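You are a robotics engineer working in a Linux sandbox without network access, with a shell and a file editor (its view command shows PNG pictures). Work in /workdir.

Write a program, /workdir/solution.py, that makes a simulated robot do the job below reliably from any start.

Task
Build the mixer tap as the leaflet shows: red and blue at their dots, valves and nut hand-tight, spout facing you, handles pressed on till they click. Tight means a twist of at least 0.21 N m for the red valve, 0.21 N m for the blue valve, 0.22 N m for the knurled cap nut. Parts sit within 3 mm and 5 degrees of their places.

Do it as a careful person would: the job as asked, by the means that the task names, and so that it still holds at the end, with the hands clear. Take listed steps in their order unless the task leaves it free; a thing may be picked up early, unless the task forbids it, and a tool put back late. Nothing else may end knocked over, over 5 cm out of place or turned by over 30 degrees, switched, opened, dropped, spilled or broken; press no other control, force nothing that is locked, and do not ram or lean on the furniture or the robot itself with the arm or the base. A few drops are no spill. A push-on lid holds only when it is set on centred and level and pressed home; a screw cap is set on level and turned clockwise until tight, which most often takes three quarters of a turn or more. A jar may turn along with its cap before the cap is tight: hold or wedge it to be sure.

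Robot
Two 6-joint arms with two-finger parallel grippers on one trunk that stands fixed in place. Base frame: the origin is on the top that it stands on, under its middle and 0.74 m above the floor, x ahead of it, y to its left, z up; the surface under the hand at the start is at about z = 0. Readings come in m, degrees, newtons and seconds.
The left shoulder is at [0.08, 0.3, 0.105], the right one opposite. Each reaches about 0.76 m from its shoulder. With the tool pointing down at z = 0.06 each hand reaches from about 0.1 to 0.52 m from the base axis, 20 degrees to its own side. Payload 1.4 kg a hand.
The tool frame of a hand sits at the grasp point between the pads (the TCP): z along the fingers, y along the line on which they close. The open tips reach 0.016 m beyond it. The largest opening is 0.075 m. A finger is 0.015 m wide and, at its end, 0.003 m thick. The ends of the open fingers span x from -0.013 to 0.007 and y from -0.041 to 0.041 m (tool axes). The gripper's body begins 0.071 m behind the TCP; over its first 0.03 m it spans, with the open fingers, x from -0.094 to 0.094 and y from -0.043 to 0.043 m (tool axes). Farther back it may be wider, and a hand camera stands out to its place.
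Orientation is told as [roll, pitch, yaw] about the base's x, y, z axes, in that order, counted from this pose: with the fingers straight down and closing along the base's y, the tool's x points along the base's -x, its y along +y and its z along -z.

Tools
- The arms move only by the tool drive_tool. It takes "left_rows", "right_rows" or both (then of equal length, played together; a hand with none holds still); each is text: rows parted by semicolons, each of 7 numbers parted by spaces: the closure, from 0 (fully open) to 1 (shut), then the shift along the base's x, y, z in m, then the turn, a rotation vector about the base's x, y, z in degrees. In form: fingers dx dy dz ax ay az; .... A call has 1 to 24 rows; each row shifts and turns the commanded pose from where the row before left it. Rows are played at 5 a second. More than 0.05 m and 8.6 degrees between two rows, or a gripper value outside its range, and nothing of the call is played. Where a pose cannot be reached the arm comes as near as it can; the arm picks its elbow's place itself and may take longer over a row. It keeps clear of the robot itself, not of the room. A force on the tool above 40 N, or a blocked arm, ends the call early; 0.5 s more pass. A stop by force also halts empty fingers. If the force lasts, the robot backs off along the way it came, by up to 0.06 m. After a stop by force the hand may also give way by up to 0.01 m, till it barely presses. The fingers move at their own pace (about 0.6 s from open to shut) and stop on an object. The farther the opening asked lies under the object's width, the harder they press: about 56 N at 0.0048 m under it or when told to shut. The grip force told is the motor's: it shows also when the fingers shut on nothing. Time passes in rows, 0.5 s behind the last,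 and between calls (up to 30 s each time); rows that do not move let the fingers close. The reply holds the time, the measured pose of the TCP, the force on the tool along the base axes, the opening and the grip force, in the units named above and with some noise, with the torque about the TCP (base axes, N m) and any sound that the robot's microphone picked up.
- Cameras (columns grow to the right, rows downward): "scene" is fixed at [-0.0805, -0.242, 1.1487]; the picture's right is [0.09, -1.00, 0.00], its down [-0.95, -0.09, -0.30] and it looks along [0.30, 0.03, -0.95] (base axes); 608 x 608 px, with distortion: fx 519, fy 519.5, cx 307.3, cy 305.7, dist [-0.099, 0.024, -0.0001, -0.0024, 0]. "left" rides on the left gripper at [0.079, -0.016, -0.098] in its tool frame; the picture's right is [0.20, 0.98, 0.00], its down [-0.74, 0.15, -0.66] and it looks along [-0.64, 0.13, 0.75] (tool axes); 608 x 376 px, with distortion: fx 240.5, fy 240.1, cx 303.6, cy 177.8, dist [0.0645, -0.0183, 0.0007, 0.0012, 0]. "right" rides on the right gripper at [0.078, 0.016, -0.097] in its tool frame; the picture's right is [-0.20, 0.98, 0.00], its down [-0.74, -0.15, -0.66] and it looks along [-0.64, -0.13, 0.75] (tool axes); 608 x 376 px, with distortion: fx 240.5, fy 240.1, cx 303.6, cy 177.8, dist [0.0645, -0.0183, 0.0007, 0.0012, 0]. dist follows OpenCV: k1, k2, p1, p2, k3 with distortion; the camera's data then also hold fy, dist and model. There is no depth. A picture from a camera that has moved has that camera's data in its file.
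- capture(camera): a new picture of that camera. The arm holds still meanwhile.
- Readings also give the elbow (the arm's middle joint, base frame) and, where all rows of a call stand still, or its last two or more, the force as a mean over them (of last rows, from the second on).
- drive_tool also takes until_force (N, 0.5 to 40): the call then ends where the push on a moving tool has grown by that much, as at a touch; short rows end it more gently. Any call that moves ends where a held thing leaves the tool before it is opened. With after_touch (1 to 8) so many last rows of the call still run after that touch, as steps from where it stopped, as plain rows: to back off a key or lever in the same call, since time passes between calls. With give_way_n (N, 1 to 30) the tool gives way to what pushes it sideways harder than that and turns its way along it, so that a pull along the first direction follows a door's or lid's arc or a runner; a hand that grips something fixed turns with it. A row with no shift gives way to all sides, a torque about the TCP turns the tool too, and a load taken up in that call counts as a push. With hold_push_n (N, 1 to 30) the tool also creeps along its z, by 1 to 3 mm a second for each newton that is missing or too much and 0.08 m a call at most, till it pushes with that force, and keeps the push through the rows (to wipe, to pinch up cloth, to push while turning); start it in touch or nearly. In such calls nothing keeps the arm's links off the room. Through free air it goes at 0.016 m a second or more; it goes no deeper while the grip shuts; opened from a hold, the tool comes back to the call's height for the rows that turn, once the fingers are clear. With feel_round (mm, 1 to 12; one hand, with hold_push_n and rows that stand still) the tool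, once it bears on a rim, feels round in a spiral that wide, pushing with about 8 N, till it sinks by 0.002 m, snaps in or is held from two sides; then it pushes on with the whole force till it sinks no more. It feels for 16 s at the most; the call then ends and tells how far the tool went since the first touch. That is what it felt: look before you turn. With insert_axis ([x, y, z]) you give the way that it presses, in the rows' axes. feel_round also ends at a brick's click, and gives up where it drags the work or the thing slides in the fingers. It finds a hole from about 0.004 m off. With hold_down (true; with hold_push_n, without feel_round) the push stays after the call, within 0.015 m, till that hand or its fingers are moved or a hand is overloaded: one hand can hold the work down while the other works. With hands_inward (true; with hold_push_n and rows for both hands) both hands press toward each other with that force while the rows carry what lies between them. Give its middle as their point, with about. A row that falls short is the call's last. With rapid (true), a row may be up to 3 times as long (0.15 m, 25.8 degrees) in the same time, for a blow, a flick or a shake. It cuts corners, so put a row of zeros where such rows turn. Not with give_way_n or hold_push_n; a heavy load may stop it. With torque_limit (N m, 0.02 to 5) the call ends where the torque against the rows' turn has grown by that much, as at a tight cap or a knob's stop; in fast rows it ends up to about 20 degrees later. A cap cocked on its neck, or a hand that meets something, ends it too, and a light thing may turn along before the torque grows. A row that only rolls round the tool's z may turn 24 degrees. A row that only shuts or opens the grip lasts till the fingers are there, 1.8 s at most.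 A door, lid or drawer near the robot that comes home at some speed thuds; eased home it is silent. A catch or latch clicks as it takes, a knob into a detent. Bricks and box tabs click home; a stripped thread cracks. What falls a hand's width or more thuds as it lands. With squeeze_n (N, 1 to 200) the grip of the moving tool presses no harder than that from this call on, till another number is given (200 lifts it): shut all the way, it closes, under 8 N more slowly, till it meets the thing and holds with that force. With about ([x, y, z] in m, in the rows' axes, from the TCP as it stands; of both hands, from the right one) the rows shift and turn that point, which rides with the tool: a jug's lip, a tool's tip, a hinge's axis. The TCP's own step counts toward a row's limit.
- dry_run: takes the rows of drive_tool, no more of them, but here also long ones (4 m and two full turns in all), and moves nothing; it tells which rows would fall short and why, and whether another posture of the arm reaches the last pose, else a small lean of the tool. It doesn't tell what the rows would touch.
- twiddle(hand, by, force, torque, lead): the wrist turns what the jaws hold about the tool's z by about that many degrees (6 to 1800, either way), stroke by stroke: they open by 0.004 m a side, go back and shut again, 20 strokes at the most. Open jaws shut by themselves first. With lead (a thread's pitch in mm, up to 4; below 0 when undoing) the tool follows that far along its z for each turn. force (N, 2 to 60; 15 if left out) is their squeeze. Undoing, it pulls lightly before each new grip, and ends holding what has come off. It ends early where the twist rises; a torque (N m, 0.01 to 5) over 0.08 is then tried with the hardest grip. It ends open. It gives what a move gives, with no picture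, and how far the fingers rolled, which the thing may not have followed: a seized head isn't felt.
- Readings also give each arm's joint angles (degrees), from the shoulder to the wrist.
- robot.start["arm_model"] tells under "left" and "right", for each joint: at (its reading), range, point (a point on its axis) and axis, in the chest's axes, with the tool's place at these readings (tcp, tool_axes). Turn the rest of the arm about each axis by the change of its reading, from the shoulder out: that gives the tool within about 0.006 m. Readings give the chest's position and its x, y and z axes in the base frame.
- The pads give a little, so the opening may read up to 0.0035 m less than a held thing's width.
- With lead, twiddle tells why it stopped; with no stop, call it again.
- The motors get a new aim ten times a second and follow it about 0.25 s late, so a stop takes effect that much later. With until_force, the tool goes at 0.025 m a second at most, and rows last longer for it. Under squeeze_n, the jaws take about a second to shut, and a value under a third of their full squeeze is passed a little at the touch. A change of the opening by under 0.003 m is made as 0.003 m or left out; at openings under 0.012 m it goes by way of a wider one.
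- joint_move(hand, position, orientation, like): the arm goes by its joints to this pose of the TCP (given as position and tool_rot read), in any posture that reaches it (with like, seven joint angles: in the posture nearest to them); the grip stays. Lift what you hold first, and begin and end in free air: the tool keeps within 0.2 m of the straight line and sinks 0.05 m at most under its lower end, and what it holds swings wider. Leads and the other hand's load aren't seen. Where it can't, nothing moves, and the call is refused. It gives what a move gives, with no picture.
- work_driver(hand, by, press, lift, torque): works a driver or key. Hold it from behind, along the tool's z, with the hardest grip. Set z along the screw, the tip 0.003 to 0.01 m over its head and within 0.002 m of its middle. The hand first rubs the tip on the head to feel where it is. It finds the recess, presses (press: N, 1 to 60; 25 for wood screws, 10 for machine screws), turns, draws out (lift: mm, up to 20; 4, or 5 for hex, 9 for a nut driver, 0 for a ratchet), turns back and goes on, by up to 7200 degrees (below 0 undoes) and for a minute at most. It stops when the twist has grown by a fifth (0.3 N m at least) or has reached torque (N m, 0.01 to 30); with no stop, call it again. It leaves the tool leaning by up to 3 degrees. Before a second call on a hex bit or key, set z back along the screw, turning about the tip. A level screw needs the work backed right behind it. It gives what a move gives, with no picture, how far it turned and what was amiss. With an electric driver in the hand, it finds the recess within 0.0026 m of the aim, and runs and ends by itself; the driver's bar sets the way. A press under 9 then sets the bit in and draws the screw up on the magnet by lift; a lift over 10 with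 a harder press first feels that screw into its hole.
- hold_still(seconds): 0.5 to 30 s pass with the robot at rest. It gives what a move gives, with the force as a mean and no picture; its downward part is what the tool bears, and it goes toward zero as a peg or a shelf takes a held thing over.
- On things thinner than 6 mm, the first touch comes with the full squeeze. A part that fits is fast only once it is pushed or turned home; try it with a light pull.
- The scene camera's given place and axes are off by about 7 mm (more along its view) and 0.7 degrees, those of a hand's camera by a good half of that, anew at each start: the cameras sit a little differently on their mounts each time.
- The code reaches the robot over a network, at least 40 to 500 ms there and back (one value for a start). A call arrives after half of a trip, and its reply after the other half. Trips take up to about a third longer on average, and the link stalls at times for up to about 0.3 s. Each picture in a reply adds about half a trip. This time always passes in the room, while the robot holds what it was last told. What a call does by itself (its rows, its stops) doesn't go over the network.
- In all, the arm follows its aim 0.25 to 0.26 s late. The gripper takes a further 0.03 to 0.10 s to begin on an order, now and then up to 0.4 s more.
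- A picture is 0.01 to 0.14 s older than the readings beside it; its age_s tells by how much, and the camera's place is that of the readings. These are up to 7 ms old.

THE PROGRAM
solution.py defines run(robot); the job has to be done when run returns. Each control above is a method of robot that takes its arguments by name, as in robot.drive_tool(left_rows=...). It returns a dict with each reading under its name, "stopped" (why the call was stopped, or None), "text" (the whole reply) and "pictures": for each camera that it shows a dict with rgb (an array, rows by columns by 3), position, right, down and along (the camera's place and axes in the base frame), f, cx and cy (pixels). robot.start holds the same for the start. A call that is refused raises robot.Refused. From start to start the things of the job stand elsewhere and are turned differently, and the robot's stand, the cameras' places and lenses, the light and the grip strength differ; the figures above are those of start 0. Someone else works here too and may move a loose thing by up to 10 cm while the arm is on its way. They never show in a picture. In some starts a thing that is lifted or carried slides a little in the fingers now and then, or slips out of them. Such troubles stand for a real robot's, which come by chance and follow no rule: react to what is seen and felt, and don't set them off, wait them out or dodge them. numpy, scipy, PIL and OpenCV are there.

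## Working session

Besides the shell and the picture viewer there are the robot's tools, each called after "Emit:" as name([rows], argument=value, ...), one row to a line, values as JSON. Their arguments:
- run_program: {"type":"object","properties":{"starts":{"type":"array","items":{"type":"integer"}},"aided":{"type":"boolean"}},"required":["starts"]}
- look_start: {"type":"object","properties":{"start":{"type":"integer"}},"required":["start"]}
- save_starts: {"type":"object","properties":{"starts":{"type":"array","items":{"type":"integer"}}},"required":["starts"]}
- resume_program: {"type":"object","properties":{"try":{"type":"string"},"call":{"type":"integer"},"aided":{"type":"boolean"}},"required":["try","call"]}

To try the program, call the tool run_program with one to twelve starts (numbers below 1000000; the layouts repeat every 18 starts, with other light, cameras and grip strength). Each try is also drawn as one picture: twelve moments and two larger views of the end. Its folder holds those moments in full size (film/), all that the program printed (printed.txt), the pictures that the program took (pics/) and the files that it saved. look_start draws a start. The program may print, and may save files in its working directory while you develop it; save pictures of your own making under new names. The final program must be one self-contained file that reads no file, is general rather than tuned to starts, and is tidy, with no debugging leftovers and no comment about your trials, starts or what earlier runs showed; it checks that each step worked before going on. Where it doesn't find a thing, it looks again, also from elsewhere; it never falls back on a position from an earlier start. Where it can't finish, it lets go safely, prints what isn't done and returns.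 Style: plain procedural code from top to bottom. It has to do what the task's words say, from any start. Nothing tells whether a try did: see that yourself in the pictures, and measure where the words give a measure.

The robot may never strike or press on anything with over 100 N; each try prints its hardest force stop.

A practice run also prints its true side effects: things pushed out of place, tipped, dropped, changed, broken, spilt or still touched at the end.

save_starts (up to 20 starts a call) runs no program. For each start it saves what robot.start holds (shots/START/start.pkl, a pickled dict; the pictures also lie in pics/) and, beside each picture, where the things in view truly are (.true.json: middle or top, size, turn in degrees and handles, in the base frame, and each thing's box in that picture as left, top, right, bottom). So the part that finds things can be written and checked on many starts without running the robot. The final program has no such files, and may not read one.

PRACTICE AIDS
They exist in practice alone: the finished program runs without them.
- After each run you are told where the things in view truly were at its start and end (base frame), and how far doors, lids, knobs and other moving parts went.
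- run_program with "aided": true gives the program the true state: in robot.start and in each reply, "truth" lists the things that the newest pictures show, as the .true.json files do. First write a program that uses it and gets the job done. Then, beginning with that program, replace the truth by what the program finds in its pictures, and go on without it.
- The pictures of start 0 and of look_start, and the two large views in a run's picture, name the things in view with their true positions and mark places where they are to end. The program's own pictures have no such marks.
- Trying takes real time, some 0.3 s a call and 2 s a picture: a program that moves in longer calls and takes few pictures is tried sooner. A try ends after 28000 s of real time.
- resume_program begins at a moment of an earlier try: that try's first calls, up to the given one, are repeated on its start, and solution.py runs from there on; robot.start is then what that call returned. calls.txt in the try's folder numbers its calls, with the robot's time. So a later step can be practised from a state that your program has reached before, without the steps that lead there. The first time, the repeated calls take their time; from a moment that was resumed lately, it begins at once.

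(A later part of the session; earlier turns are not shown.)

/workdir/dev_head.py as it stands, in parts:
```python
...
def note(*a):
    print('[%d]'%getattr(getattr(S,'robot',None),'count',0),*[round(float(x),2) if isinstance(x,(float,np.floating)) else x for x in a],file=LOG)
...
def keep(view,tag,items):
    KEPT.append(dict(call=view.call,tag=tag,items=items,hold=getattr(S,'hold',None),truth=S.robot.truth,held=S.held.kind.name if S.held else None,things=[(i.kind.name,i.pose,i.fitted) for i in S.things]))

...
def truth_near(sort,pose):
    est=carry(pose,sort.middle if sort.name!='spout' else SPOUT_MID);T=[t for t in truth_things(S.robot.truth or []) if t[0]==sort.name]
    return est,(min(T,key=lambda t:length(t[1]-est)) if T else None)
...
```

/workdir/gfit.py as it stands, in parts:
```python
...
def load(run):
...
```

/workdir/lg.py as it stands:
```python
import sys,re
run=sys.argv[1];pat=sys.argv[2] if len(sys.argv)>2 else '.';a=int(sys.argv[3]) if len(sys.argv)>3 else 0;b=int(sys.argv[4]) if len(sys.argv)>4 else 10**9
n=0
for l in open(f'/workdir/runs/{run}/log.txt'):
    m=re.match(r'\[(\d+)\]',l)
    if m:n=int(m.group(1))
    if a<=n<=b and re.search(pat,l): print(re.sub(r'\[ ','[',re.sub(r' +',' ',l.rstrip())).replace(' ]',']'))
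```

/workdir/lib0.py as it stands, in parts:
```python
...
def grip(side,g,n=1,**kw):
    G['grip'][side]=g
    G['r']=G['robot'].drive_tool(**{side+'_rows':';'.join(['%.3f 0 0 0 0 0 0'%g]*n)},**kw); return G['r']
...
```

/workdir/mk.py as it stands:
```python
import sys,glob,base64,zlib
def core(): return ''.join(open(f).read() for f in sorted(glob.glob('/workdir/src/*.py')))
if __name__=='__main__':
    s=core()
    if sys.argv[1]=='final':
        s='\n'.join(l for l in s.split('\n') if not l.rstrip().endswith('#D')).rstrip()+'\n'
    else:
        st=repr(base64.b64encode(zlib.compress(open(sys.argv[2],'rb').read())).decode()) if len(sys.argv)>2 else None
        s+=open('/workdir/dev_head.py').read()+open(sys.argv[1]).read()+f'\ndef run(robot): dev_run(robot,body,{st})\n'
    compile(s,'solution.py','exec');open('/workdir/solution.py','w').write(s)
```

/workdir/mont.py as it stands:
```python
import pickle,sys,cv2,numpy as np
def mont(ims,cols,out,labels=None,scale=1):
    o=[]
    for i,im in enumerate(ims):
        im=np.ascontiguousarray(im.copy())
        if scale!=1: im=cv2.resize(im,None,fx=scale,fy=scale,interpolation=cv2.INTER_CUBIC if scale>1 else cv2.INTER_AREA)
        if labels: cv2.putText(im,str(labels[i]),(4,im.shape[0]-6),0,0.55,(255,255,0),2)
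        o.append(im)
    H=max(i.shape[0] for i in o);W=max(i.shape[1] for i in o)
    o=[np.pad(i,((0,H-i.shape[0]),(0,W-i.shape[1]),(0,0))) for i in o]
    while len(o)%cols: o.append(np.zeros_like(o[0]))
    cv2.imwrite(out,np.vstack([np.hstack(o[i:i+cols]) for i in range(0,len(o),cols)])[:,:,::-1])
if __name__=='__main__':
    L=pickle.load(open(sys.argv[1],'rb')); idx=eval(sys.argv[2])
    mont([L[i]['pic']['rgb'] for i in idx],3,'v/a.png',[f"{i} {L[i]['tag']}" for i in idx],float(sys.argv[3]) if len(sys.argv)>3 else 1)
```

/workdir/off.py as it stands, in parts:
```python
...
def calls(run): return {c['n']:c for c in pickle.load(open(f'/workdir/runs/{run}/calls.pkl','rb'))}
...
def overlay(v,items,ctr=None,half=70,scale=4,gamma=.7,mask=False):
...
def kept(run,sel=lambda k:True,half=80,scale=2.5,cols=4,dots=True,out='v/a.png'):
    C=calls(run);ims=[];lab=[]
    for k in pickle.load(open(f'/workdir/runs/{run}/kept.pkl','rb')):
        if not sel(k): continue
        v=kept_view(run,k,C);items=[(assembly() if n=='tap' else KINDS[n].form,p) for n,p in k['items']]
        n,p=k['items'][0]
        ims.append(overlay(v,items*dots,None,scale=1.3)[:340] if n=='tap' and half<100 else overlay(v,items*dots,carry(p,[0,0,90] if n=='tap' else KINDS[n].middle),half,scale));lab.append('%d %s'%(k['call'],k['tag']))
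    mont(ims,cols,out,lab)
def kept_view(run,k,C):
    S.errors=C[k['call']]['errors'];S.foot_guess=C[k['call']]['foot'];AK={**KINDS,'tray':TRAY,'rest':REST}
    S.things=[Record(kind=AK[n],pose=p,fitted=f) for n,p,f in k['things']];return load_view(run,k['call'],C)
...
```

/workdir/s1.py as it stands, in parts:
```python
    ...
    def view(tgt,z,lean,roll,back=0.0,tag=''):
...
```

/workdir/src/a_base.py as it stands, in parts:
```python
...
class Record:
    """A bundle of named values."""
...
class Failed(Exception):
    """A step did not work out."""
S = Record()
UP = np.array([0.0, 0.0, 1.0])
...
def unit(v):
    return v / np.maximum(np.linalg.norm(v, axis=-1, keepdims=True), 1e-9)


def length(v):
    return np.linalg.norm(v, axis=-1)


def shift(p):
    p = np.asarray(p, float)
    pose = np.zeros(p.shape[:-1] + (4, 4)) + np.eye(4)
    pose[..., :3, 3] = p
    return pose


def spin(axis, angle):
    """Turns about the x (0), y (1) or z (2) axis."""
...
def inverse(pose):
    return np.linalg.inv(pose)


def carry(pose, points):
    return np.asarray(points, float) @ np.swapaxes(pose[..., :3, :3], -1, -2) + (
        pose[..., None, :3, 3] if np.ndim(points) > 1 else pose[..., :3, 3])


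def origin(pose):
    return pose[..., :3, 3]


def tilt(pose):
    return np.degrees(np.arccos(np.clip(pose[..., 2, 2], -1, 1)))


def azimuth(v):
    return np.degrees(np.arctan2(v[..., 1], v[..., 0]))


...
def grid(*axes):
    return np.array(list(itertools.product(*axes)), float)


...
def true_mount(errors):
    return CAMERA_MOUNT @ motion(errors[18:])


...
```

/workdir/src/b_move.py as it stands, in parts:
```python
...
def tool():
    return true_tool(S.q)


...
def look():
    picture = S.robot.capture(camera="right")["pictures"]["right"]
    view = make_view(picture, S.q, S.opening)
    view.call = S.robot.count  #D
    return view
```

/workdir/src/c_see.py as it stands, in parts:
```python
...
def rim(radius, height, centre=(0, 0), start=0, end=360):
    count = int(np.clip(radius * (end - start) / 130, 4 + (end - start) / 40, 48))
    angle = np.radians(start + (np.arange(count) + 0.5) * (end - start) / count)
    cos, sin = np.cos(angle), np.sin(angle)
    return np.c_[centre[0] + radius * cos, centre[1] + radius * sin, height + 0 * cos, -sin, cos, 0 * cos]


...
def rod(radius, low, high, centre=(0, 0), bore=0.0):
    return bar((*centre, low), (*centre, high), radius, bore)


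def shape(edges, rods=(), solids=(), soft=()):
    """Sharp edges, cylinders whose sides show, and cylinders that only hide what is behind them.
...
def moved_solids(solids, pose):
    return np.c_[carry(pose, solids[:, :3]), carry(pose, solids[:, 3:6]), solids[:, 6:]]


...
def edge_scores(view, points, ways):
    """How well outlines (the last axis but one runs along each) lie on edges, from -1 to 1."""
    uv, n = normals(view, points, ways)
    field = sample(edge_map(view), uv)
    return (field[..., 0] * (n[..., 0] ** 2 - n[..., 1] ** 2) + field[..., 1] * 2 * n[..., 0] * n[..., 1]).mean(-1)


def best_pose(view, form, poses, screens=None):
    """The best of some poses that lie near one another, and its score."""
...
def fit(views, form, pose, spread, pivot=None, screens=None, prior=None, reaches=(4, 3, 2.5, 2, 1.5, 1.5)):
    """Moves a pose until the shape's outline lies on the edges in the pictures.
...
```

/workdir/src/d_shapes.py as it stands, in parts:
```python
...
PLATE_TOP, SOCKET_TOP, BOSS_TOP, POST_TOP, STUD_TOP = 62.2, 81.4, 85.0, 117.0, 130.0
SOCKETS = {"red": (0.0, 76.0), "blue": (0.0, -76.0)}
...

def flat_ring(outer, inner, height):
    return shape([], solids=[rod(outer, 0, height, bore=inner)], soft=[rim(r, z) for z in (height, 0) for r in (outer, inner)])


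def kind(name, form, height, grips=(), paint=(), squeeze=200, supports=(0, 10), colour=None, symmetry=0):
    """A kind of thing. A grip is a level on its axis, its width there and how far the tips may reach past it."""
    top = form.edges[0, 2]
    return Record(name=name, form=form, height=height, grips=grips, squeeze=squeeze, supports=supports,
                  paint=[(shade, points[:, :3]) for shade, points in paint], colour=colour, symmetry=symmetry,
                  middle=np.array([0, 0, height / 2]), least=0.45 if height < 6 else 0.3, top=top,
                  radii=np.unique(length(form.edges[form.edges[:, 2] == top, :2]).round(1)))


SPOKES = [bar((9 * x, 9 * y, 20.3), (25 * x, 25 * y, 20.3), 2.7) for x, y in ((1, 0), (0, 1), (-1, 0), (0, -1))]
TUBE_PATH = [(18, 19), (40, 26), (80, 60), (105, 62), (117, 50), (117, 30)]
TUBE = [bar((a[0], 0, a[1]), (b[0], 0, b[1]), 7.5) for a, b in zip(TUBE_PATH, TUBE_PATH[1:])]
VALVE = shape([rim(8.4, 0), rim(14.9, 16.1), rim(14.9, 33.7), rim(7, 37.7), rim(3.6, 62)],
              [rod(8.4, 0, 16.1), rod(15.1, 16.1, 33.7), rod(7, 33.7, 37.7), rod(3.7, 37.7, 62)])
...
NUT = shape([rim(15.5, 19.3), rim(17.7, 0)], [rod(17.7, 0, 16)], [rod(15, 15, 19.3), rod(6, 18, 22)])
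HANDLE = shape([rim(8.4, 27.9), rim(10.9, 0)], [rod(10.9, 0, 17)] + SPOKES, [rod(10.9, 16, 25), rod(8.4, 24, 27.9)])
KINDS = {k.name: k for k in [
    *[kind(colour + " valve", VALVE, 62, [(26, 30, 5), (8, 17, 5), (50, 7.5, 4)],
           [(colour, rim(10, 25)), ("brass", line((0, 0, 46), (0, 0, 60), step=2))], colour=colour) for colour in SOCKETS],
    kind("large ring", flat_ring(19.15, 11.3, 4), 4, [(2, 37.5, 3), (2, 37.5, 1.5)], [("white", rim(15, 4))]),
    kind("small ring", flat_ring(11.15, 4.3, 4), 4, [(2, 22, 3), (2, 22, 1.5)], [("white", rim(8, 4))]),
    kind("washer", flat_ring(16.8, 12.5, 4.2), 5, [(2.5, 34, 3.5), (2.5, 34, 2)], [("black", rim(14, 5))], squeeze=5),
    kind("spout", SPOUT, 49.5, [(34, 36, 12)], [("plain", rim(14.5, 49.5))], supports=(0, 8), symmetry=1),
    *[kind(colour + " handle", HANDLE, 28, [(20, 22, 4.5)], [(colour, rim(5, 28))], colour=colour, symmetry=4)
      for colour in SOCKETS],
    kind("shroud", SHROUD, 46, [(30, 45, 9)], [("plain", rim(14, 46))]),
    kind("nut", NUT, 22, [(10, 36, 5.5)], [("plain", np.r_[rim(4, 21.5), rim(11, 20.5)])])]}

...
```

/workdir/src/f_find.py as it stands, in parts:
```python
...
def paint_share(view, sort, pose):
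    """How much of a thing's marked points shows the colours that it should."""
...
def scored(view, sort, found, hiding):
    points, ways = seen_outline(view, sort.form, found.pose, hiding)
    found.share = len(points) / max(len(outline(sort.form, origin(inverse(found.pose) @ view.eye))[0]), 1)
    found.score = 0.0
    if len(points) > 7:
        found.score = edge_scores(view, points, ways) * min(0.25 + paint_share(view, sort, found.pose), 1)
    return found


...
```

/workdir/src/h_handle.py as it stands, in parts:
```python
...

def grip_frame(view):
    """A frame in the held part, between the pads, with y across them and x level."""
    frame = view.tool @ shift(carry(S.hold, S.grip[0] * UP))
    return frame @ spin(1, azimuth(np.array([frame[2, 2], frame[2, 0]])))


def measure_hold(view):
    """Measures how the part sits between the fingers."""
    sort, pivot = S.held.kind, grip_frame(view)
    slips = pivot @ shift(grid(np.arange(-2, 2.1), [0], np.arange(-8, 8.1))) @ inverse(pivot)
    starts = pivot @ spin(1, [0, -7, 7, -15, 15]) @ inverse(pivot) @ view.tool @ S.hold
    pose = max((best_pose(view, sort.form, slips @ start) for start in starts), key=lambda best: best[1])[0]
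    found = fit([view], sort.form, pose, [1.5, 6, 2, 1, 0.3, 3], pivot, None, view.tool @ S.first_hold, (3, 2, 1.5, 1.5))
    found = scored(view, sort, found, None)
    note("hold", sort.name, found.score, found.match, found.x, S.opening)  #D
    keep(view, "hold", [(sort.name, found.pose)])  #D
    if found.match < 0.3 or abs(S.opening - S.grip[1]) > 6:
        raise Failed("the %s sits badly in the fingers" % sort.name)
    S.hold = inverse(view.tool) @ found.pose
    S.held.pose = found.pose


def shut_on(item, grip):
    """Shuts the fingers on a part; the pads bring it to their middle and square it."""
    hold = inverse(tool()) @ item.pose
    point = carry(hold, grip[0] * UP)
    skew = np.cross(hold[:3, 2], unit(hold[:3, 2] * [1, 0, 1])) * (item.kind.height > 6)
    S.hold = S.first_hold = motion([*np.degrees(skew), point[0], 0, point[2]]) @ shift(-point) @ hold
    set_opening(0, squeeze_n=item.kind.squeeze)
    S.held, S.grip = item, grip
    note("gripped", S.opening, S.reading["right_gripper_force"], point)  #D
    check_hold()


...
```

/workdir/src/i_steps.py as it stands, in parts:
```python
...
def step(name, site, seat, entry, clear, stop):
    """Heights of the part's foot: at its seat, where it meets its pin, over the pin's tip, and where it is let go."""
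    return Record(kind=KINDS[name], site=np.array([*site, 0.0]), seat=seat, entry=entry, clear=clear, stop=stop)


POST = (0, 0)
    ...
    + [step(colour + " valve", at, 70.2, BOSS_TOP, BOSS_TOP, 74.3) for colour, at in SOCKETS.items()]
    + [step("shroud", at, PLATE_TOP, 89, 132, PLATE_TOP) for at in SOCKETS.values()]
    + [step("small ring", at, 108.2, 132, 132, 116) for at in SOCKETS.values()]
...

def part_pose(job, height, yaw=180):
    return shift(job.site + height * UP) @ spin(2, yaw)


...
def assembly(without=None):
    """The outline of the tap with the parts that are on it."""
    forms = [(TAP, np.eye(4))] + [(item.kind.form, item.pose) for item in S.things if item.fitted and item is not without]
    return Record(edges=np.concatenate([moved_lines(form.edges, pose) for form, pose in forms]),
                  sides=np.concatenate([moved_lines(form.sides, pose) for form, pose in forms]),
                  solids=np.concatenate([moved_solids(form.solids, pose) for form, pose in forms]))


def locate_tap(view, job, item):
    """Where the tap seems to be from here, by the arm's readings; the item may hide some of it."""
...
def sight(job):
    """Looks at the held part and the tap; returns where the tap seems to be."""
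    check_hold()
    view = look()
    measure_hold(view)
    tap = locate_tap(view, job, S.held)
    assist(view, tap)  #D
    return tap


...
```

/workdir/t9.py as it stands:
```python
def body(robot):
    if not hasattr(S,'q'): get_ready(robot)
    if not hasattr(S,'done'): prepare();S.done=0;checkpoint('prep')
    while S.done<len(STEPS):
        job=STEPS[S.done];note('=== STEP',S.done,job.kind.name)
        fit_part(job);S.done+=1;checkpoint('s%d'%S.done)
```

View /workdir/v/b.png

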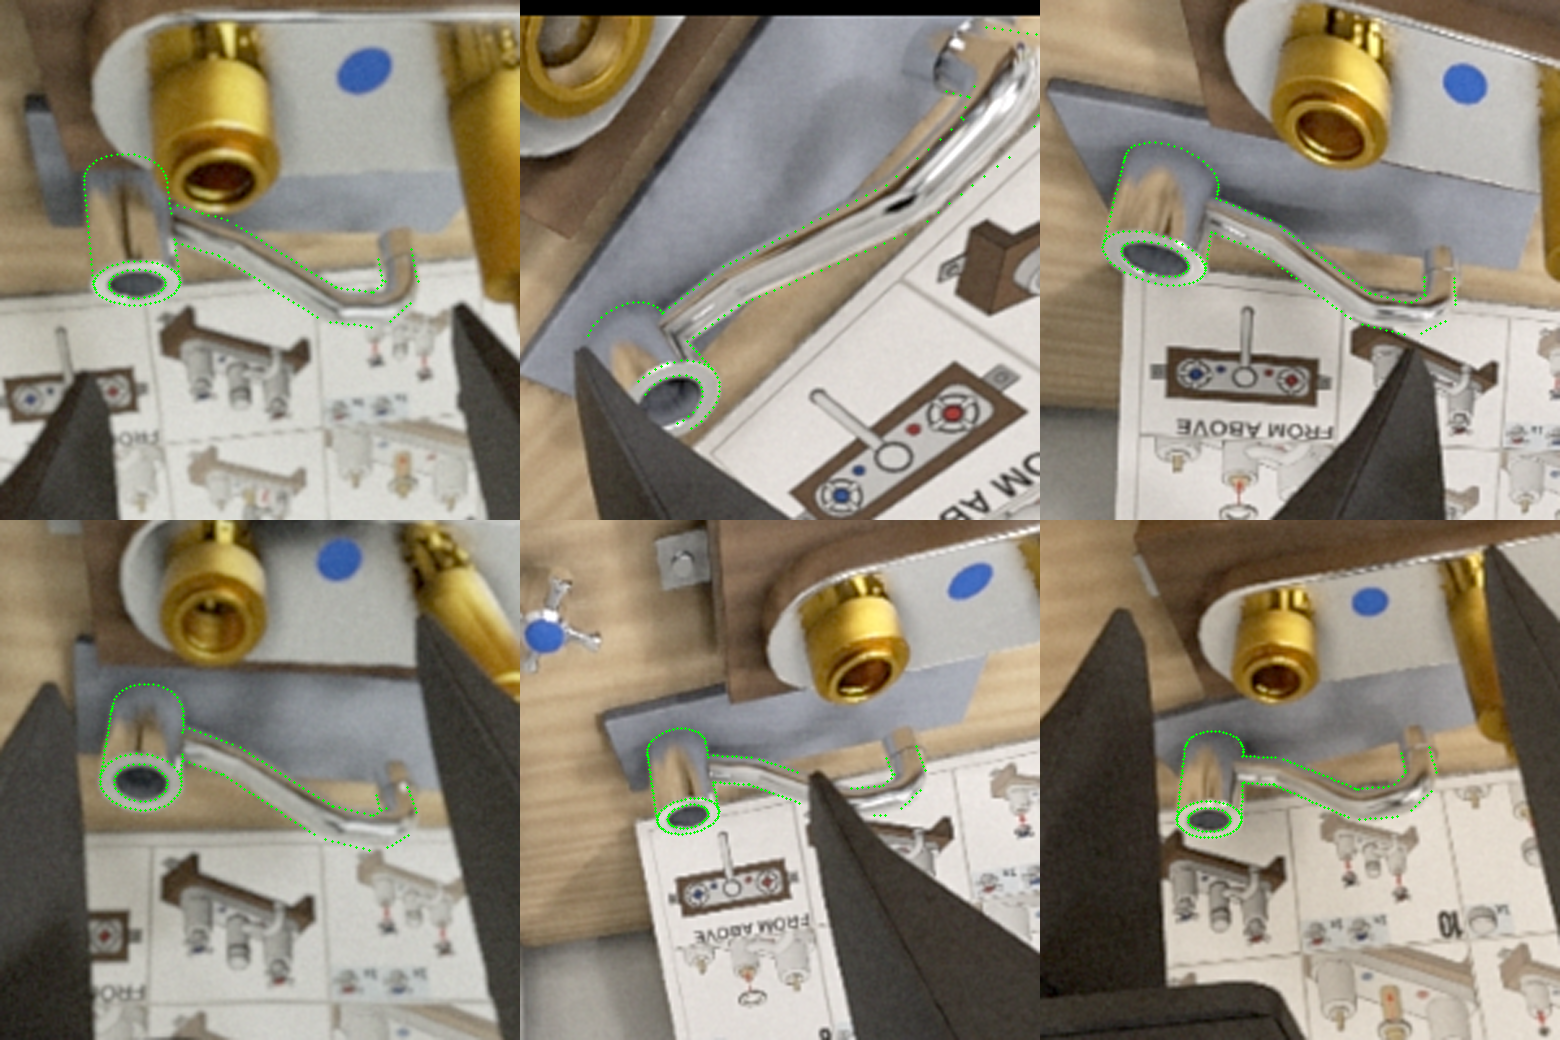

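```bash
cd /workdir; python - <<'E'
s=open('src/d_shapes.py').read()
a=s.index('def flat_ring');b=s.index('def kind(')
s=s[:a]+'''def flat_ring(outer, inner, low, high, shaded=True):
    """A ring with eased edges. Where it is shaded, the upper edge of its hole shows all round."""
    rims = [rim(inner, high), rim(outer, high), rim(outer, low), rim(inner + 0.5, low)]
    return shape(rims[:shaded], solids=[rod(outer, low, high, bore=inner)], soft=rims[shaded:])


'''+s[b:]
s=s.replace("TUBE_PATH = [(18, 19), (40, 26), (80, 60), (105, 62), (117, 50), (117, 30)]","TUBE_PATH = [(17, 19.4), (40, 27.7), (82, 60.5), (103, 63), (117, 53), (117, 30)]")
s=s.replace("7.5) for a, b in zip(TUBE_PATH","7.4) for a, b in zip(TUBE_PATH")
a=s.index('VALVE = shape');b=s.index('HANDLE = shape')
s=s[:a]+'''VALVE = shape([rim(8.6, 0), rim(14.9, 16.2), rim(14.9, 33.9), rim(7, 37.9), rim(3.75, 62)],
              [rod(8.7, 0, 16.2), rod(15.4, 16.2, 33.9), rod(7, 33.9, 37.9), rod(3.85, 37.9, 62)])
SHROUD = shape([rim(20.5, 46.4), rim(7.7, 46.4), rim(22.2, 44.2), rim(22.2, 0)], [rod(22.2, 0, 44.2)], [rod(20.5, 40, 46.4)])
SPOUT = shape([rim(17.5, 48.7), rim(11.5, 48.7), rim(17.5, 0)], [rod(17.5, 0, 48.2)] + TUBE)
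NUT = shape([rim(15.8, 18.9), rim(17.5, 0)], [rod(17.5, 0, 14.7)], [rod(15.8, 14, 18.9), rod(6, 18, 22)])
'''+s[b:]
s=s.replace("flat_ring(19.15, 11.3, 4), 4, [(2, 37.5, 3), (2, 37.5, 1.5)]","flat_ring(19, 11.5, 0.25, 3.75), 4, [(2, 37, 3.5), (2, 37, 2)]")
s=s.replace("flat_ring(11.15, 4.3, 4), 4, [(2, 22, 3), (2, 22, 1.5)]","flat_ring(11.05, 4.55, 0.25, 3.75), 4, [(2, 21.5, 3.5), (2, 21.5, 2)]")
s=s.replace("flat_ring(16.8, 12.5, 4.2), 5,","flat_ring(16.8, 12.25, 0.45, 4.55, False), 5,")
s=s.replace('SPOUT, 49.5, [(34, 36, 12)], [("plain", rim(14.5, 49.5))]','SPOUT, 48.7, [(34, 35.5, 12)], [("plain", rim(14.5, 48.7))]')
s=s.replace('kind("shroud", SHROUD, 46, [(30, 45, 9)]','kind("shroud", SHROUD, 46.4, [(30, 44, 9)]').replace('[(10, 36, 5.5)]','[(10, 35, 5.5)]')
open('src/d_shapes.py','w').write(s)
s=open('src/h_handle.py').read()
a=s.index('def grip_frame');b=s.index('def shut_on')
s=s[:a]+'''def grip_frame(view):
    """A frame in the held part, between the pads, with y across them and z away from the camera."""
    point = carry(S.hold, S.grip[0] * UP)
    ray = point - origin(true_mount(S.errors))
    return view.tool @ shift(point) @ spin(1, azimuth(ray[[2, 0]]))


def measure_hold(view, hiding=None):
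    """Measures how the part sits between the fingers; it may have slid or swung since the last look."""
    sort, pivot = S.held.kind, grip_frame(view)
    last, spread = view.tool @ S.hold, np.array([1.5, 8, 1.5, 3, 0.4, 1.5])
    slips = pivot @ shift(grid(np.arange(-9, 9.1, 0.75), (-0.6, 0, 0.6), (-4, 0, 4))) @ inverse(pivot)
    finds = []
    for swing in np.arange(-24, 25, 6 if sort.height < 6 else 4):
        pose, _ = best_pose(view, sort.form, slips @ pivot @ spin(1, swing) @ inverse(pivot) @ last, hiding)
        found = scored(view, sort, fit([view], sort.form, pose, spread, pivot, hiding, last, (2.5, 2, 1.5, 1.5)), hiding)
        found.worth = (found.edges - 0.15) * found.count - 3 * length(found.x / spread)
        finds.append(found)
    found = max(finds, key=lambda found: found.worth)
    note("hold", sort.name, found.edges, found.match, found.x, S.opening)  #D
    keep(view, "hold", [(sort.name, found.pose)])  #D
    if found.match < 0.3 or abs(S.opening - S.grip[1]) > 6:
        raise Failed("the %s sits badly in the fingers" % sort.name)
    S.hold = inverse(view.tool) @ found.pose
    S.held.pose = found.pose


'''+s[b:]
s=s.replace("S.hold = S.first_hold = ","S.hold = ")
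open('src/h_handle.py','w').write(s)
s=open('src/f_find.py').read()
s=s.replace('''    found.score = 0.0
    if len(points) > 7:
        found.score = edge_scores(view, points, ways) * min(0.25 + paint_share(view, sort, found.pose), 1)
''','''    found.edges = edge_scores(view, points, ways) if len(points) > 7 else 0.0
    found.score = found.edges * min(0.25 + paint_share(view, sort, found.pose), 1)
''')
open('src/f_find.py','w').write(s)
s=open('src/i_steps.py').read()
s=s.replace('''    measure_hold(view)
    tap = locate_tap(view, job, S.held)
''','''    S.held.pose = view.tool @ S.hold
    tap = locate_tap(view, job, S.held)
    measure_hold(view, moved_solids(assembly(S.held).solids, tap))
''')
open('src/i_steps.py','w').write(s)
E
sed -i 's/SPOUT_MID=.*/SPOUT_MID=[54,0,38]/' dev_head.py
cat > hb.py <<'E'
# replays in-hand measurements against the truth
exec(open('/workdir/off.py').read())
def bench(runs,names=None,verbose=True,pics=None):
    global LOG
    LOG=io.StringIO();R={};ims=[];lab=[]
    for run in runs:
        C=calls(run);K=pickle.load(open(f'runs/{run}/kept.pkl','rb'));taps={k['call']:k['items'][0][1] for k in K if k['tag']=='tap'};fresh=True
        for k in K:
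            if k['tag']=='inspect': fresh=True
            if k['tag']!='hold' or (names and not k['held'].endswith(names)): continue
            v=kept_view(run,k,C);sort=KINDS[k['held']];S.robot=Record(truth=k['truth'],count=k['call'])
            if fresh: S.hold=k['hold'];fresh=False;S.grip=min(sort.grips,key=lambda g:abs(g[1]-S.opening))
            S.held=min((i for i in S.things if i.kind is sort),key=lambda i:length(origin(i.pose)-origin(k['items'][0][1])));S.held.fitted=False;tap=taps.get(k['call'])
            hid=None if tap is None else moved_solids(assembly(S.held).solids,tap);prev=S.hold
            try: measure_hold(v,hid);ok=''
            except Failed: ok='FAILED'
            P=v.tool@S.hold;bad=bool(ok)
            if tap is not None:
                est,t=truth_near(sort,inverse(tap)@P)
                if t:
                    e=est-t[1];dt=tilt(inverse(tap)@P)-t[3];R.setdefault(sort.name.split()[-1] if 'ring' not in sort.name else sort.name,[]).append([length(e[:2]),e[2],dt,e@unit(est-origin(inverse(tap)@v.eye))]);bad|=length(e[:2])>1.6 or abs(dt)>4
                    if verbose>1 or (verbose and bad): print(run[4:],k['call'],sort.name,e.round(1),'tilt %.0f/%d'%(tilt(inverse(tap)@P),t[3]),LOG.getvalue().split('\n')[-2].split(sort.name)[-1],ok)
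            if bad or pics=='all': ims.append(overlay(v,[(sort.form,P,hid)],carry(P,sort.middle),65,2.4));lab.append('%s %d'%(run[4:],k['call']))
    for n,r in R.items():
        r=np.array(r);print('%-11s n %d across med %.1f p90 %.1f max %.1f | z mean %.1f sd %.1f | depth mean %.1f | tilt sd %.1f'%(n,len(r),*np.percentile(r[:,0],[50,90,100]),r[:,1].mean(),r[:,1].std(),np.median(r[:,3]),r[:,2].std()))
    if ims: mont(ims[:20],5,'v/a.png',lab[:20])
if __name__=='__main__': bench(sys.argv[1].split(','),tuple(sys.argv[2].split(',')) if len(sys.argv)>2 else None)
E
time python hb.py 020_start7
```

```text
Traceback (most recent call last):
  File "/workdir/hb.py", line 27, in <module>
    if __name__=='__main__': bench(sys.argv[1].split(','),tuple(sys.argv[2].split(',')) if len(sys.argv)>2 else None)
                             ~~~~~^^^^^^^^^^^^^^^^^^^^^^^^^^^^^^^^^^^^^^^^^^^^^^^^^^^^^^^^^^^^^^^^^^^^^^^^^^^^^^^^^^^
  File "/workdir/hb.py", line 15, in bench
    try: measure_hold(v,hid);ok=''
         ~~~~~~~~~~~~^^^^^^^
  File "core", line 1353, in measure_hold
  File "core", line 1049, in scored
  File "core", line 1034, in paint_share
  File "core", line 949, in has_colour
  File "core", line 945, in tones
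AttributeError: 'Record' object has no attribute 'table_tone'

real	0m0.486s
user	0m0.609s
sys	0m0.071s
```

```bash
cd /workdir; sed -i "s/^def kept_view(run,k,C):/def kept_view(run,k,C):\n    if getattr(S,'tone_of',None)!=run:\n        f=sorted(glob.glob(f'\/workdir\/runs\/{run}\/cp_*.pkl'));S.table_tone=Un(open(f[0] if 'cal' not in f[0] else f[1],'rb')).load()[1]['table_tone'] if f else np.array([.2,-.4,5]);S.tone_of=run/" off.py; time python hb.py 020_start7
```

```text
start7 143 red valve [ 0.  -0.   0.3] tilt 1/5  0.67 0.86 [ 0.01 -0.09 -0.07 -0.07  0.14  0.25] 29.6 
start7 158 red valve [1.  0.3 0.8] tilt 4/0  0.62 0.89 [-0.02  0.86  0.27  0.18 -0.02  0.65] 29.6 
start7 249 blue valve [ 0.5 -1.9  0.7] tilt 2/3  0.75 0.88 [ 0.92 -1.52  0.05 -0.58  0.11 -0.71] 28.9 
start7 394 shroud [ 2.1  0.9 -3.4] tilt 2/1  0.57 0.73 [-0.26 -1.57  0.42  1.93 -0.    2.79] 42.5 
start7 427 small ring [ 1.7  0.9 -1. ] tilt 12/11  0.62 0.9 [ 0.65  0.76 -0.89  0.06 -0.07  0.02] 20.4 
start7 430 small ring [ 1.8  1.3 -1.2] tilt 13/12  0.67 0.91 [ 0.62  0.26 -0.86 -0.04 -0.    0.19] 20.4 
start7 437 small ring [ 1.9  1.5 -1.1] tilt 13/12  0.66 0.82 [ 0.22 -0.72 -0.3   0.1  -0.17 -0.01] 20.4 
start7 450 small ring [ 2.5  1.8 -1.5] tilt 13/12  0.63 0.98 [ 0.2   0.77 -0.27 -0.02  0.08  0.13] 20.4 
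start7 470 small ring [ 1.8 -0.1 -0.6] tilt 17/16  0.56 0.87 [ 0.4   2.38 -0.55  0.22 -0.09 -0.11] 19.4 
start7 486 small ring [ 2.7  0.2 -1.9] tilt 12/10  0.46 0.8 [ 0.19 -0.48 -0.26 -0.1   0.02  0.14] 19.4 
start7 498 small ring [ 1.9 -0.2 -1.2] tilt 10/10  0.7 0.95 [-0.02  0.75  0.03  0.08  0.02  0.05] 19.4 
start7 545 large ring [-1.7 -0.4  0.4] tilt 30/29  0.72 0.93 [ 0.05  0.41 -0.11  0.07 -0.03 -0.11] 36.0 
start7 576 spout [-1.7  5.1 -0.6] tilt 1/2  0.64 0.75 [-0.18  0.13 -0.15  0.03  0.05 -0.72] 35.0 
start7 580 spout [-1.3  4.4 -1.1] tilt 1/3  0.64 0.75 [-0.64  0.21 -0.3   0.   -0.01  0.15] 35.0 
start7 597 spout [-2.1  4.  -1.1] tilt 2/2  0.58 0.7 [ 0.42 -0.01 -0.39 -0.05  0.25  0.21] 35.0 
start7 614 large ring [ 1.8  0.7 -1.4] tilt 2/3  0.68 0.93 [ 0.51  0.81 -0.73  0.18  0.08 -1.47] 35.4 
start7 617 large ring [ 1.8 -0.1 -1.3] tilt 3/4  0.83 0.98 [-0.05  0.43  0.07 -0.02  0.1  -1.05] 35.4 
washer      n 6 across med 0.3 p90 0.5 max 0.6 | z mean 0.1 sd 0.3 | depth mean -0.1 | tilt sd 0.5
valve       n 6 across med 0.6 p90 1.5 max 2.0 | z mean 0.4 sd 0.4 | depth mean -0.1 | tilt sd 2.7
shroud      n 7 across med 0.7 p90 1.6 max 2.3 | z mean -0.5 sd 1.2 | depth mean -0.2 | tilt sd 2.7
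small ring  n 9 across med 1.9 p90 2.7 max 3.1 | z mean -1.2 sd 0.4 | depth mean 2.2 | tilt sd 1.0
large ring  n 13 across med 0.9 p90 1.8 max 2.0 | z mean -0.6 sd 0.5 | depth mean 0.9 | tilt sd 0.8
spout       n 3 across med 4.6 p90 5.2 max 5.4 | z mean -0.9 sd 0.2 | depth mean 1.9 | tilt sd 0.7
nut         n 11 across med 0.3 p90 0.8 max 1.0 | z mean 0.0 sd 0.6 | depth mean 0.2 | tilt sd 0.2
real	0m7.576s
user	0m7.634s
sys	0m0.128s
```

View /workdir/v/a.png

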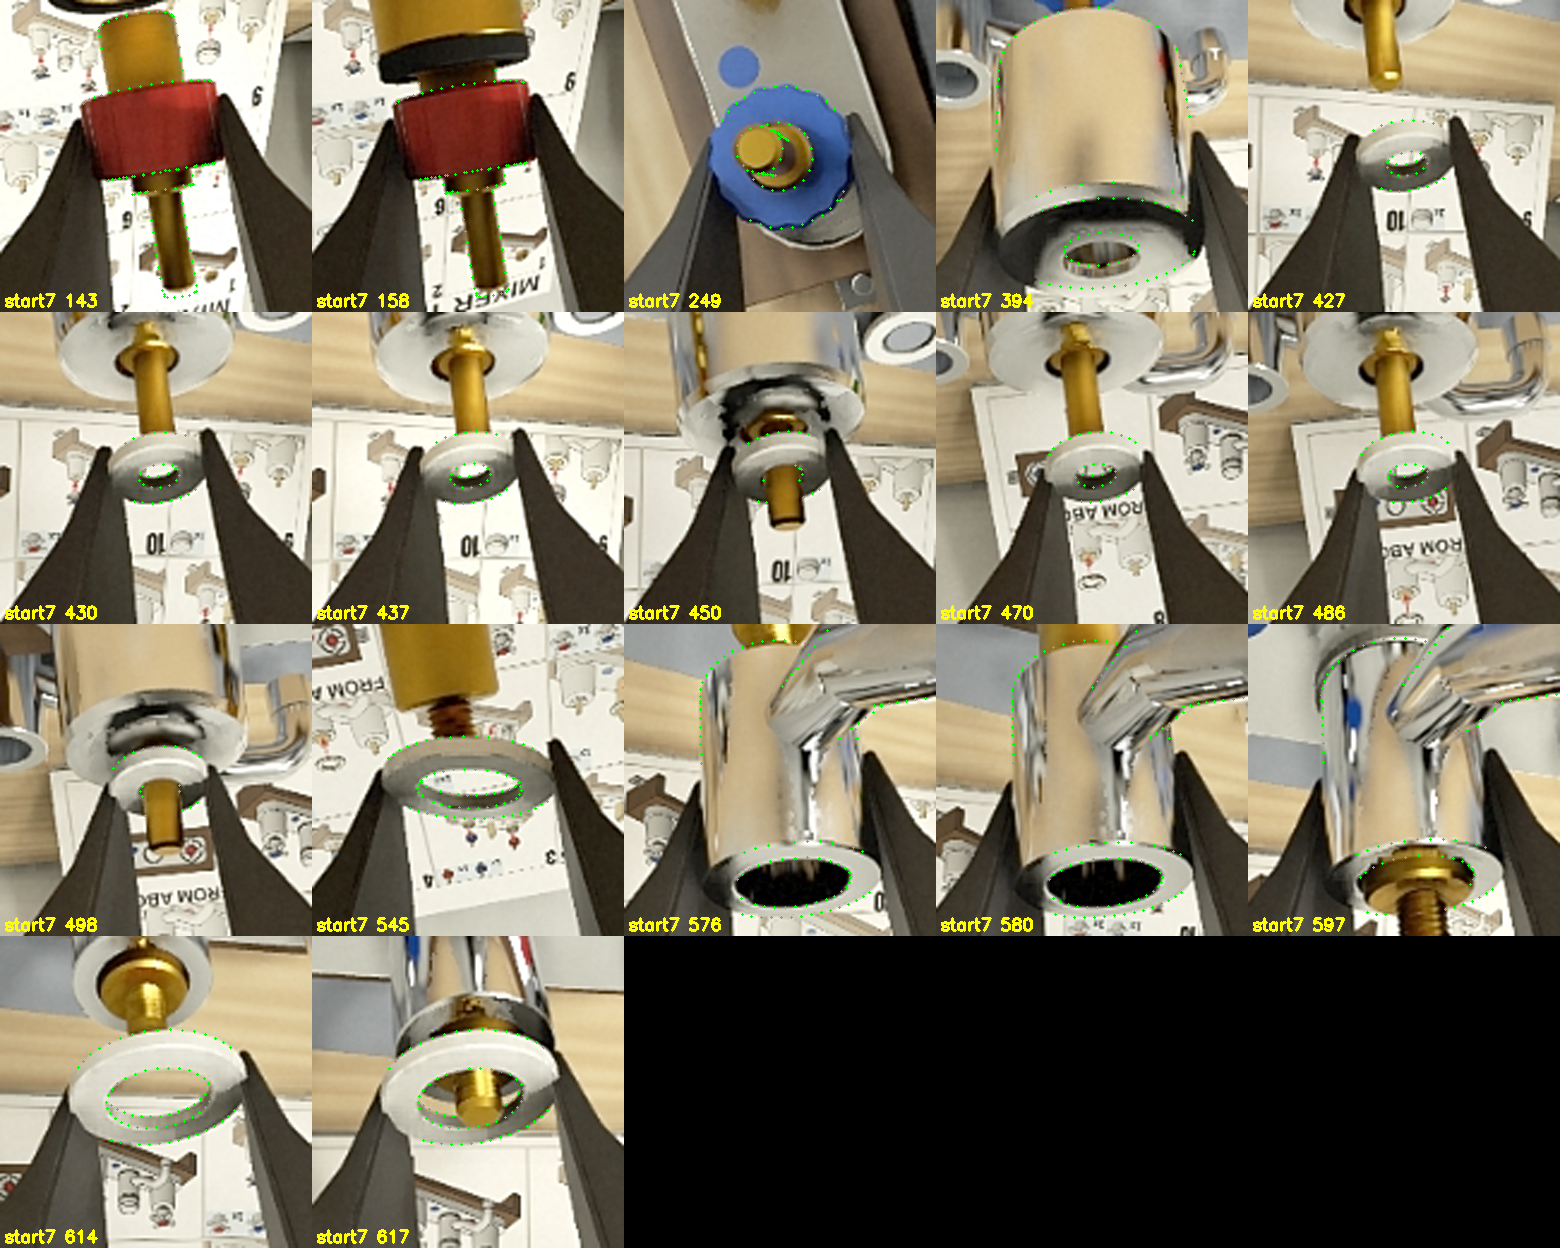

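```bash
cd /workdir; python - <<'E'
s=open('src/h_handle.py').read()
s=s.replace('''    slips = pivot @ shift(grid(np.arange(-9''','''    if sort.symmetry:
        last, _ = best_pose(view, sort.form, last @ spin(2, np.arange(-16, 16.1, 0.5)), hiding)
    slips = pivot @ shift(grid(np.arange(-9''')
open('src/h_handle.py','w').write(s)
s=open('src/i_steps.py').read()
a=s.index('    + [step("shroud"');b=s.index('def part_pose')
s=s[:a]+'''    + [step("shroud", at, 62.6, 89, 132, 62.6) for at in SOCKETS.values()]
    + [step("small ring", at, 109.5, 132, 132, 116) for at in SOCKETS.values()]
    + [step("large ring", POST, 62.6, POST_TOP, STUD_TOP, 72), step("spout", POST, 66.7, POST_TOP, STUD_TOP, 66.7),
       step("large ring", POST, 115.3, POST_TOP, STUD_TOP, 115.3), step("nut", POST, 119.5, STUD_TOP, STUD_TOP, 127)]
    + [step(colour + " handle", at, 113.7, 132, 132, 120) for colour, at in SOCKETS.items()])


'''+s[b:]
open('src/i_steps.py','w').write(s)
E
python hb.py 020_start7 spout; python mk.py t9.py runs/020_start7/cp_s11.pkl; grep -n 'checkpoint s11' runs/020_start7/log.txt
```

```text
start7 576 spout [-0.7  4.4 -1.2] tilt 1/2  0.66 0.83 [-0.82  0.18  0.03 -0.13 -0.06  0.11] 35.0 
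start7 580 spout [ 0.3  2.4 -1.8] tilt 1/3  0.71 0.82 [-0.82  0.35 -0.27 -0.1  -0.13  0.73] 35.0 
start7 597 spout [-0.7  4.3 -1.4] tilt 1/2  0.53 0.61 [ 0.04  0.44 -0.76  0.02  0.26  0.02] 35.0 
spout       n 3 across med 4.4 p90 4.5 max 4.5 | z mean -1.5 sd 0.2 | depth mean 2.5 | tilt sd 0.6
689:[666] checkpoint s11
```

Emit:
resume_program(try="020_start7", call=666, aided=true)

```text
start 7: the program ran to its end; ended at 1192 s after 203 calls; force stops 0; side effects: none; picture: runs/021_start7/film.png
truly, at the start (base frame, m): black sealing washer middle [0.222, 0.101, 0.021], turned -94.0 degrees; valve shroud middle [0.523, -0.432, 0.023], turned 132.0 degrees; small white ring middle [0.356, 0.091, 0.02], turned -94.0 degrees; large white ring middle [0.421, 0.086, 0.02], turned -94.0 degrees; black sealing washer middle [0.217, 0.037, 0.021], turned -94.0 degrees; valve shroud middle [0.201, -0.251, 0.023], turned 112.0 degrees; small white ring middle [0.352, 0.027, 0.02], turned -94.0 degrees; large white ring middle [0.416, 0.022, 0.02], turned -94.0 degrees; swivel spout middle [0.435, -0.228, 0.045], turned 176.0 degrees; red valve middle [0.28, 0.146, 0.016], turned 179.0 degrees; red-capped handle middle [0.413, -0.376, 0.014], turned 52.0 degrees; blue valve middle [0.292, 0.062, 0.025], turned -27.0 degrees; blue-capped handle middle [0.253, -0.445, 0.014], turned -106.0 degrees; clear juice cup middle [0.368, 0.285, 0.026], turned -90.0 degrees; crank middle [0.478, 0.329, 0.039], turned -90.0 degrees; grey spout rest middle [0.436, -0.218, 0.023], turned -94.0 degrees
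truly, at the end (base frame, m): valve shroud middle [0.348, -0.074, 0.086], turned 172.0 degrees; small white ring middle [0.348, -0.226, 0.112], turned -145.0 degrees; large white ring middle [0.348, -0.15, 0.065], turned -128.0 degrees; valve shroud middle [0.349, -0.225, 0.086], turned 133.0 degrees; small white ring middle [0.348, -0.074, 0.112], turned -116.0 degrees; large white ring middle [0.348, -0.15, 0.117], turned -98.0 degrees; swivel spout middle [0.293, -0.153, 0.102], turned -87.0 degrees; red valve middle [0.348, -0.074, 0.101], turned -169.0 degrees; red-capped handle middle [0.413, -0.376, 0.014], turned 52.0 degrees; blue valve middle [0.348, -0.226, 0.101], turned -130.0 degrees; blue-capped handle middle [0.253, -0.445, 0.014], turned -106.0 degrees; knurled cap nut middle [0.348, -0.15, 0.132], turned -9.0 degrees; grey spout rest middle [0.435, -0.218, 0.023], turned -94.0 degrees; juicer stand middle [0.348, 0.475, 0.058], turned -90.0 degrees; clear juice cup middle [0.368, 0.285, 0.026], turned -90.0 degrees; brown auger middle [0.253, 0.29, 0.048], turned -90.0 degrees
Traceback (most recent call last):
  File "solution.py", line 1757, in dev_run
    try: body(spy)
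         ~~~~^^^^^
  File "solution.py", line 1787, in body
    fit_part(job);S.done+=1;checkpoint('s%d'%S.done)
    ~~~~~~~~^^^^^
  File "solution.py", line 1702, in fit_part
    screw_down(job, item)
    ~~~~~~~~~~^^^^^^^^^^^
  File "solution.py", line 1629, in screw_down
    raise Failed("the %s did not get tight" % job.kind.name)
<run_path>.Failed: the nut did not get tight

calls 869 real 353 cpu 4
```

```bash
cd /workdir; d=$(ls runs | grep ^0 | tail -1); python lg.py $d 'STEP|take|gripped|hold|peck|inserted|fitted|TRUE|HELD|stroke|twist|press|lower|stopped' | cut -c1-170 | head -190
```

```text
[666] === STEP 11 nut
[666] take nut lean 15 cost 3.52 (10, 35, 5.5) 5.5 [-21.34 -15.64 142.47 40.1 88.68 3.21]
[674] gripped 33.0 55.4 [0.66 0.3 9.63]
[676] hold nut 0.64 0.84 [-0.31 0.36 0.39 0.12 -0.05 -0.02] 33.0
[678] hold nut 0.67 0.91 [0.02 -0.12 -0.03 -0.04 0.02 -0.34] 33.0
[678] HELD est-true [-0.82 -0.33 0.55] along ray -1.0 tilt 0.9 true 1
[681] hold nut 0.63 0.94 [0.04 -0.16 -0.05 -0.02 0.11 -0.85] 33.0
[681] HELD est-true [0.21 0.22 0.76] along ray -0.2 tilt 0.2 true 0
[685] peck 0 0 [-0.22 0.71 2.43]
[686] lower 3.0 2.3 [2.8, 0.5, 0.5]
[687] lower 6.0 4.85 [2.4, 0.1, 2.2]
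[688] lower 8.39 5.02 [2.7, 1.2, 4.2]
[689] lower 10.6 5.03 [2.8, 0.4, 4.5]
[689] pecked [0.81 -0.34 -2.58] inside -1.5
[690] lower 3.0 0.31 [2.0, 0.4, 6.7]
[691] lower 6.0 0.27 [0.6, -0.2, 6.7]
[692] lower 9.0 0.4 [1.2, -0.4, 8.6]
[693] hold nut 0.67 0.85 [-0.35 1.39 0.44 0.02 0.11 -0.65] 33.0
[693] HELD est-true [-0.05 0.14 0.75] along ray -0.4 tilt 0.5 true 0
[693] inserted [0.22 0.34 127.48] 0.51
[696] fitted nut 0.63 0.81 1.0 [-0.37 -0.33 8.57] tilt 0.66 yaw 49.88
[696] TRUE [0. 0. 138.] est-true [-0.36 -0.2 1.07] tilt 0 yaw 142.0
[696] strokes 145.0 10.0 [27.74 12.76 85.53 81.4 77.96 -73.79]
[699] fitted nut 0.68 0.93 1.0 [-0.01 0.41 6.98] tilt 0.86 yaw 49.87
[699] TRUE [0. 0. 138.] est-true [-0.16 0.33 -0.52] tilt 0 yaw 142.0
[705] stroke 143.94 False 34.3 [0.02, 0.1, 0.05] [1.62 -3.59 140.84]
[708] fitted nut 0.6 0.87 1.0 [-0.06 -0.43 8.22] tilt 1.15 yaw 49.87
[708] TRUE [0. 0. 138.] est-true [-0.28 -0.41 0.72] tilt 0 yaw -4.0
[715] stroke 144.19 False 33.0 [-0.08, 0.02, 0.04] [0.09 -1.85 142.52]
[718] fitted nut 0.63 0.84 1.0 [-0.96 0.36 7.48] tilt 0.99 yaw 49.87
[718] TRUE [0. 0. 137.] est-true [-0.86 0.52 0.97] tilt 0 yaw -149.0
[725] stroke 144.44 False 33.3 [0.01, 0.04, 0.07] [-1.09 0.09 142.74]
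[728] fitted nut 0.61 0.88 0.99 [-0.1 -0.82 8.81] tilt 1.31 yaw 49.87
[728] TRUE [0. 0. 137.] est-true [-0.13 -0.57 2.31] tilt 0 yaw 72.0
[733] stroke 144.46 False 33.0 [-0.11, 0.03, 0.06] [1.87 -2.63 141.96]
[736] fitted nut 0.65 0.84 1.0 [-0.14 -1.39 8.91] tilt 1.4 yaw 49.87
[736] TRUE [0. 0. 136.] est-true [-0.29 -1.16 3.4] tilt 0 yaw -64.0
[743] stroke 144.58 False 34.0 [0.29, -0.2, -0.01] [0.69 -2.41 143.28]
[746] fitted nut 0.67 0.86 1.0 [-0.12 -1.07 6.24] tilt 1.04 yaw 49.87
[746] TRUE [0. 0. 135.] est-true [-0.3 -0.98 1.74] tilt 0 yaw 154.0
[752] stroke 144.56 False 35.0 [-0.25, 0.34, -0.04] [1.9 -3.39 142.39]
[755] fitted nut 0.63 0.81 0.96 [-0.01 -0.75 4.34] tilt 0.5 yaw 49.86
[755] TRUE [0. 0. 135.] est-true [-0.11 -0.75 -0.16] tilt 0 yaw 10.0
[761] stroke 144.17 False 34.7 [-0.04, -0.07, 0.1] [1.69 -3.67 142.48]
[764] fitted nut 0.63 0.88 0.99 [0.08 -0.35 4.63] tilt 1.22 yaw 49.86
[764] TRUE [0. 0. 134.] est-true [-0.13 -0.24 1.13] tilt 0 yaw -135.0
[770] stroke 144.69 False 33.0 [0.07, 0.1, 0.06] [1.49 -2.28 141.91]
[773] fitted nut 0.59 0.84 1.0 [-0.73 0.25 4.49] tilt 0.94 yaw 49.86
[773] TRUE [0. 0. 134.] est-true [-0.73 0.43 0.99] tilt 0 yaw 79.0
[779] stroke 144.14 False 33.0 [0.02, -0.15, 0.05] [-0.97 0.47 141.86]
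[782] fitted nut 0.6 0.76 1.0 [-0.65 0.29 3.49] tilt 1.18 yaw 49.86
[782] TRUE [0. 0. 133.] est-true [-0.7 0.51 0.99] tilt 0 yaw -62.0
[787] stroke 143.56 False 33.0 [-0.32, 0.31, -0.01] [1.51 -2.62 141.89]
[790] fitted nut 0.64 0.86 1.0 [-0.92 -1.41 3.37] tilt 0.84 yaw 49.85
[790] TRUE [0. 0. 133.] est-true [-1.06 -1.34 0.87] tilt 0 yaw 162.0
[796] stopped stopped in row 12 (right hand): the torque grew by the amount asked; the commanded pose is now the measured one []
[797] twists [0.1]
[798] twists [0.1, 0.18]
[799] twists [0.1, 0.18, 0.25]
[800] twists [0.1, 0.18, 0.25, 0.13]
[801] twists [0.1, 0.18, 0.25, 0.13, 0.1]
[802] twists [0.1, 0.18, 0.25, 0.13, 0.1, 0.18]
[803] twists [0.1, 0.18, 0.25, 0.13, 0.1, 0.18, 0.14]
[804] twists [0.1, 0.18, 0.25, 0.13, 0.1, 0.18, 0.14, 0.09]
[804] stroke 84.17 False 32.6 [-0.04, -0.09, 0.09] [3.93 -2.03 141.82]
[807] fitted nut 0.62 0.83 1.0 [-0.91 -0.04 2.43] tilt 0.66 yaw 49.85
[807] TRUE [0. 0. 132.] est-true [-0.86 0.07 0.93] tilt 0 yaw 86.0
[812] stopped stopped in row 3 (right hand): the torque grew by the amount asked; the commanded pose is now the measured one []
[813] twists [0.1]
[814] twists [0.1, 0.19]
[815] twists [0.1, 0.19, 0.17]
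[816] twists [0.1, 0.19, 0.17, 0.16]
[817] twists [0.1, 0.19, 0.17, 0.16, 0.18]
[818] twists [0.1, 0.19, 0.17, 0.16, 0.18, 0.15]
[819] twists [0.1, 0.19, 0.17, 0.16, 0.18, 0.15, 0.16]
[820] twists [0.1, 0.19, 0.17, 0.16, 0.18, 0.15, 0.16, 0.18]
[820] stroke 25.79 False 33.0 [0.22, 0.04, 0.18] [-0.97 -1.06 142.41]
[823] fitted nut 0.5 0.81 1.0 [-0.83 -0.14 2.75] tilt 1.46 yaw 49.85
[823] TRUE [0. 0. 132.] est-true [-1.06 0.02 1.25] tilt 0 yaw 60.0
[828] stopped stopped in row 3 (right hand): the torque grew by the amount asked; the commanded pose is now the measured one []
[829] twists [0.11]
[830] twists [0.11, 0.11]
[831] twists [0.11, 0.11, 0.15]
[832] twists [0.11, 0.11, 0.15, 0.15]
[833] twists [0.11, 0.11, 0.15, 0.15, 0.15]
[834] twists [0.11, 0.11, 0.15, 0.15, 0.15, 0.18]
[835] twists [0.11, 0.11, 0.15, 0.15, 0.15, 0.18, 0.27]
[836] twists [0.11, 0.11, 0.15, 0.15, 0.15, 0.18, 0.27, 0.18]
[836] stroke 23.54 False 35.0 [-0.23, -0.06, 0.18] [-1.16 -2.28 142.7]
[839] fitted nut 0.49 0.72 1.0 [-0.99 0.73 2.37] tilt 1.17 yaw 49.85
[839] TRUE [0. 0. 132.] est-true [-1.14 0.89 0.87] tilt 0 yaw 37.0
[844] stopped stopped in row 2 (right hand): the torque grew by the amount asked; the commanded pose is now the measured one []
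[845] twists [0.12]
[846] twists [0.12, 0.19]
[847] twists [0.12, 0.19, 0.16]
[848] twists [0.12, 0.19, 0.16, 0.19]
[849] twists [0.12, 0.19, 0.16, 0.19, 0.19]
[850] twists [0.12, 0.19, 0.16, 0.19, 0.19, 0.14]
[851] twists [0.12, 0.19, 0.16, 0.19, 0.19, 0.14, 0.2]
[852] twists [0.12, 0.19, 0.16, 0.19, 0.19, 0.14, 0.2, 0.17]
[852] stroke 23.33 False 33.0 [0.08, 0.12, 0.17] [-0.44 -1.23 142.79]
[855] fitted nut 0.44 0.74 1.0 [-0.87 -0.14 3.] tilt 1.01 yaw 49.84
[855] TRUE [0. 0. 132.] est-true [-0.96 0.03 1.5] tilt 0 yaw 15.0
[859] stopped stopped in row 2 (right hand): the torque grew by the amount asked; the commanded pose is now the measured one []
[860] twists [0.12]
[861] twists [0.12, 0.25]
[862] twists [0.12, 0.25, 0.15]
[863] twists [0.12, 0.25, 0.15, 0.24]
[864] twists [0.12, 0.25, 0.15, 0.24, 0.2]
[865] twists [0.12, 0.25, 0.15, 0.24, 0.2, 0.12]
[866] twists [0.12, 0.25, 0.15, 0.24, 0.2, 0.12, 0.04]
[867] twists [0.12, 0.25, 0.15, 0.24, 0.2, 0.12, 0.04, 0.05]
[867] stroke 24.32 False 35.0 [-0.01, 0.25, 0.05] [-0.04 -2.9 142.78]
```

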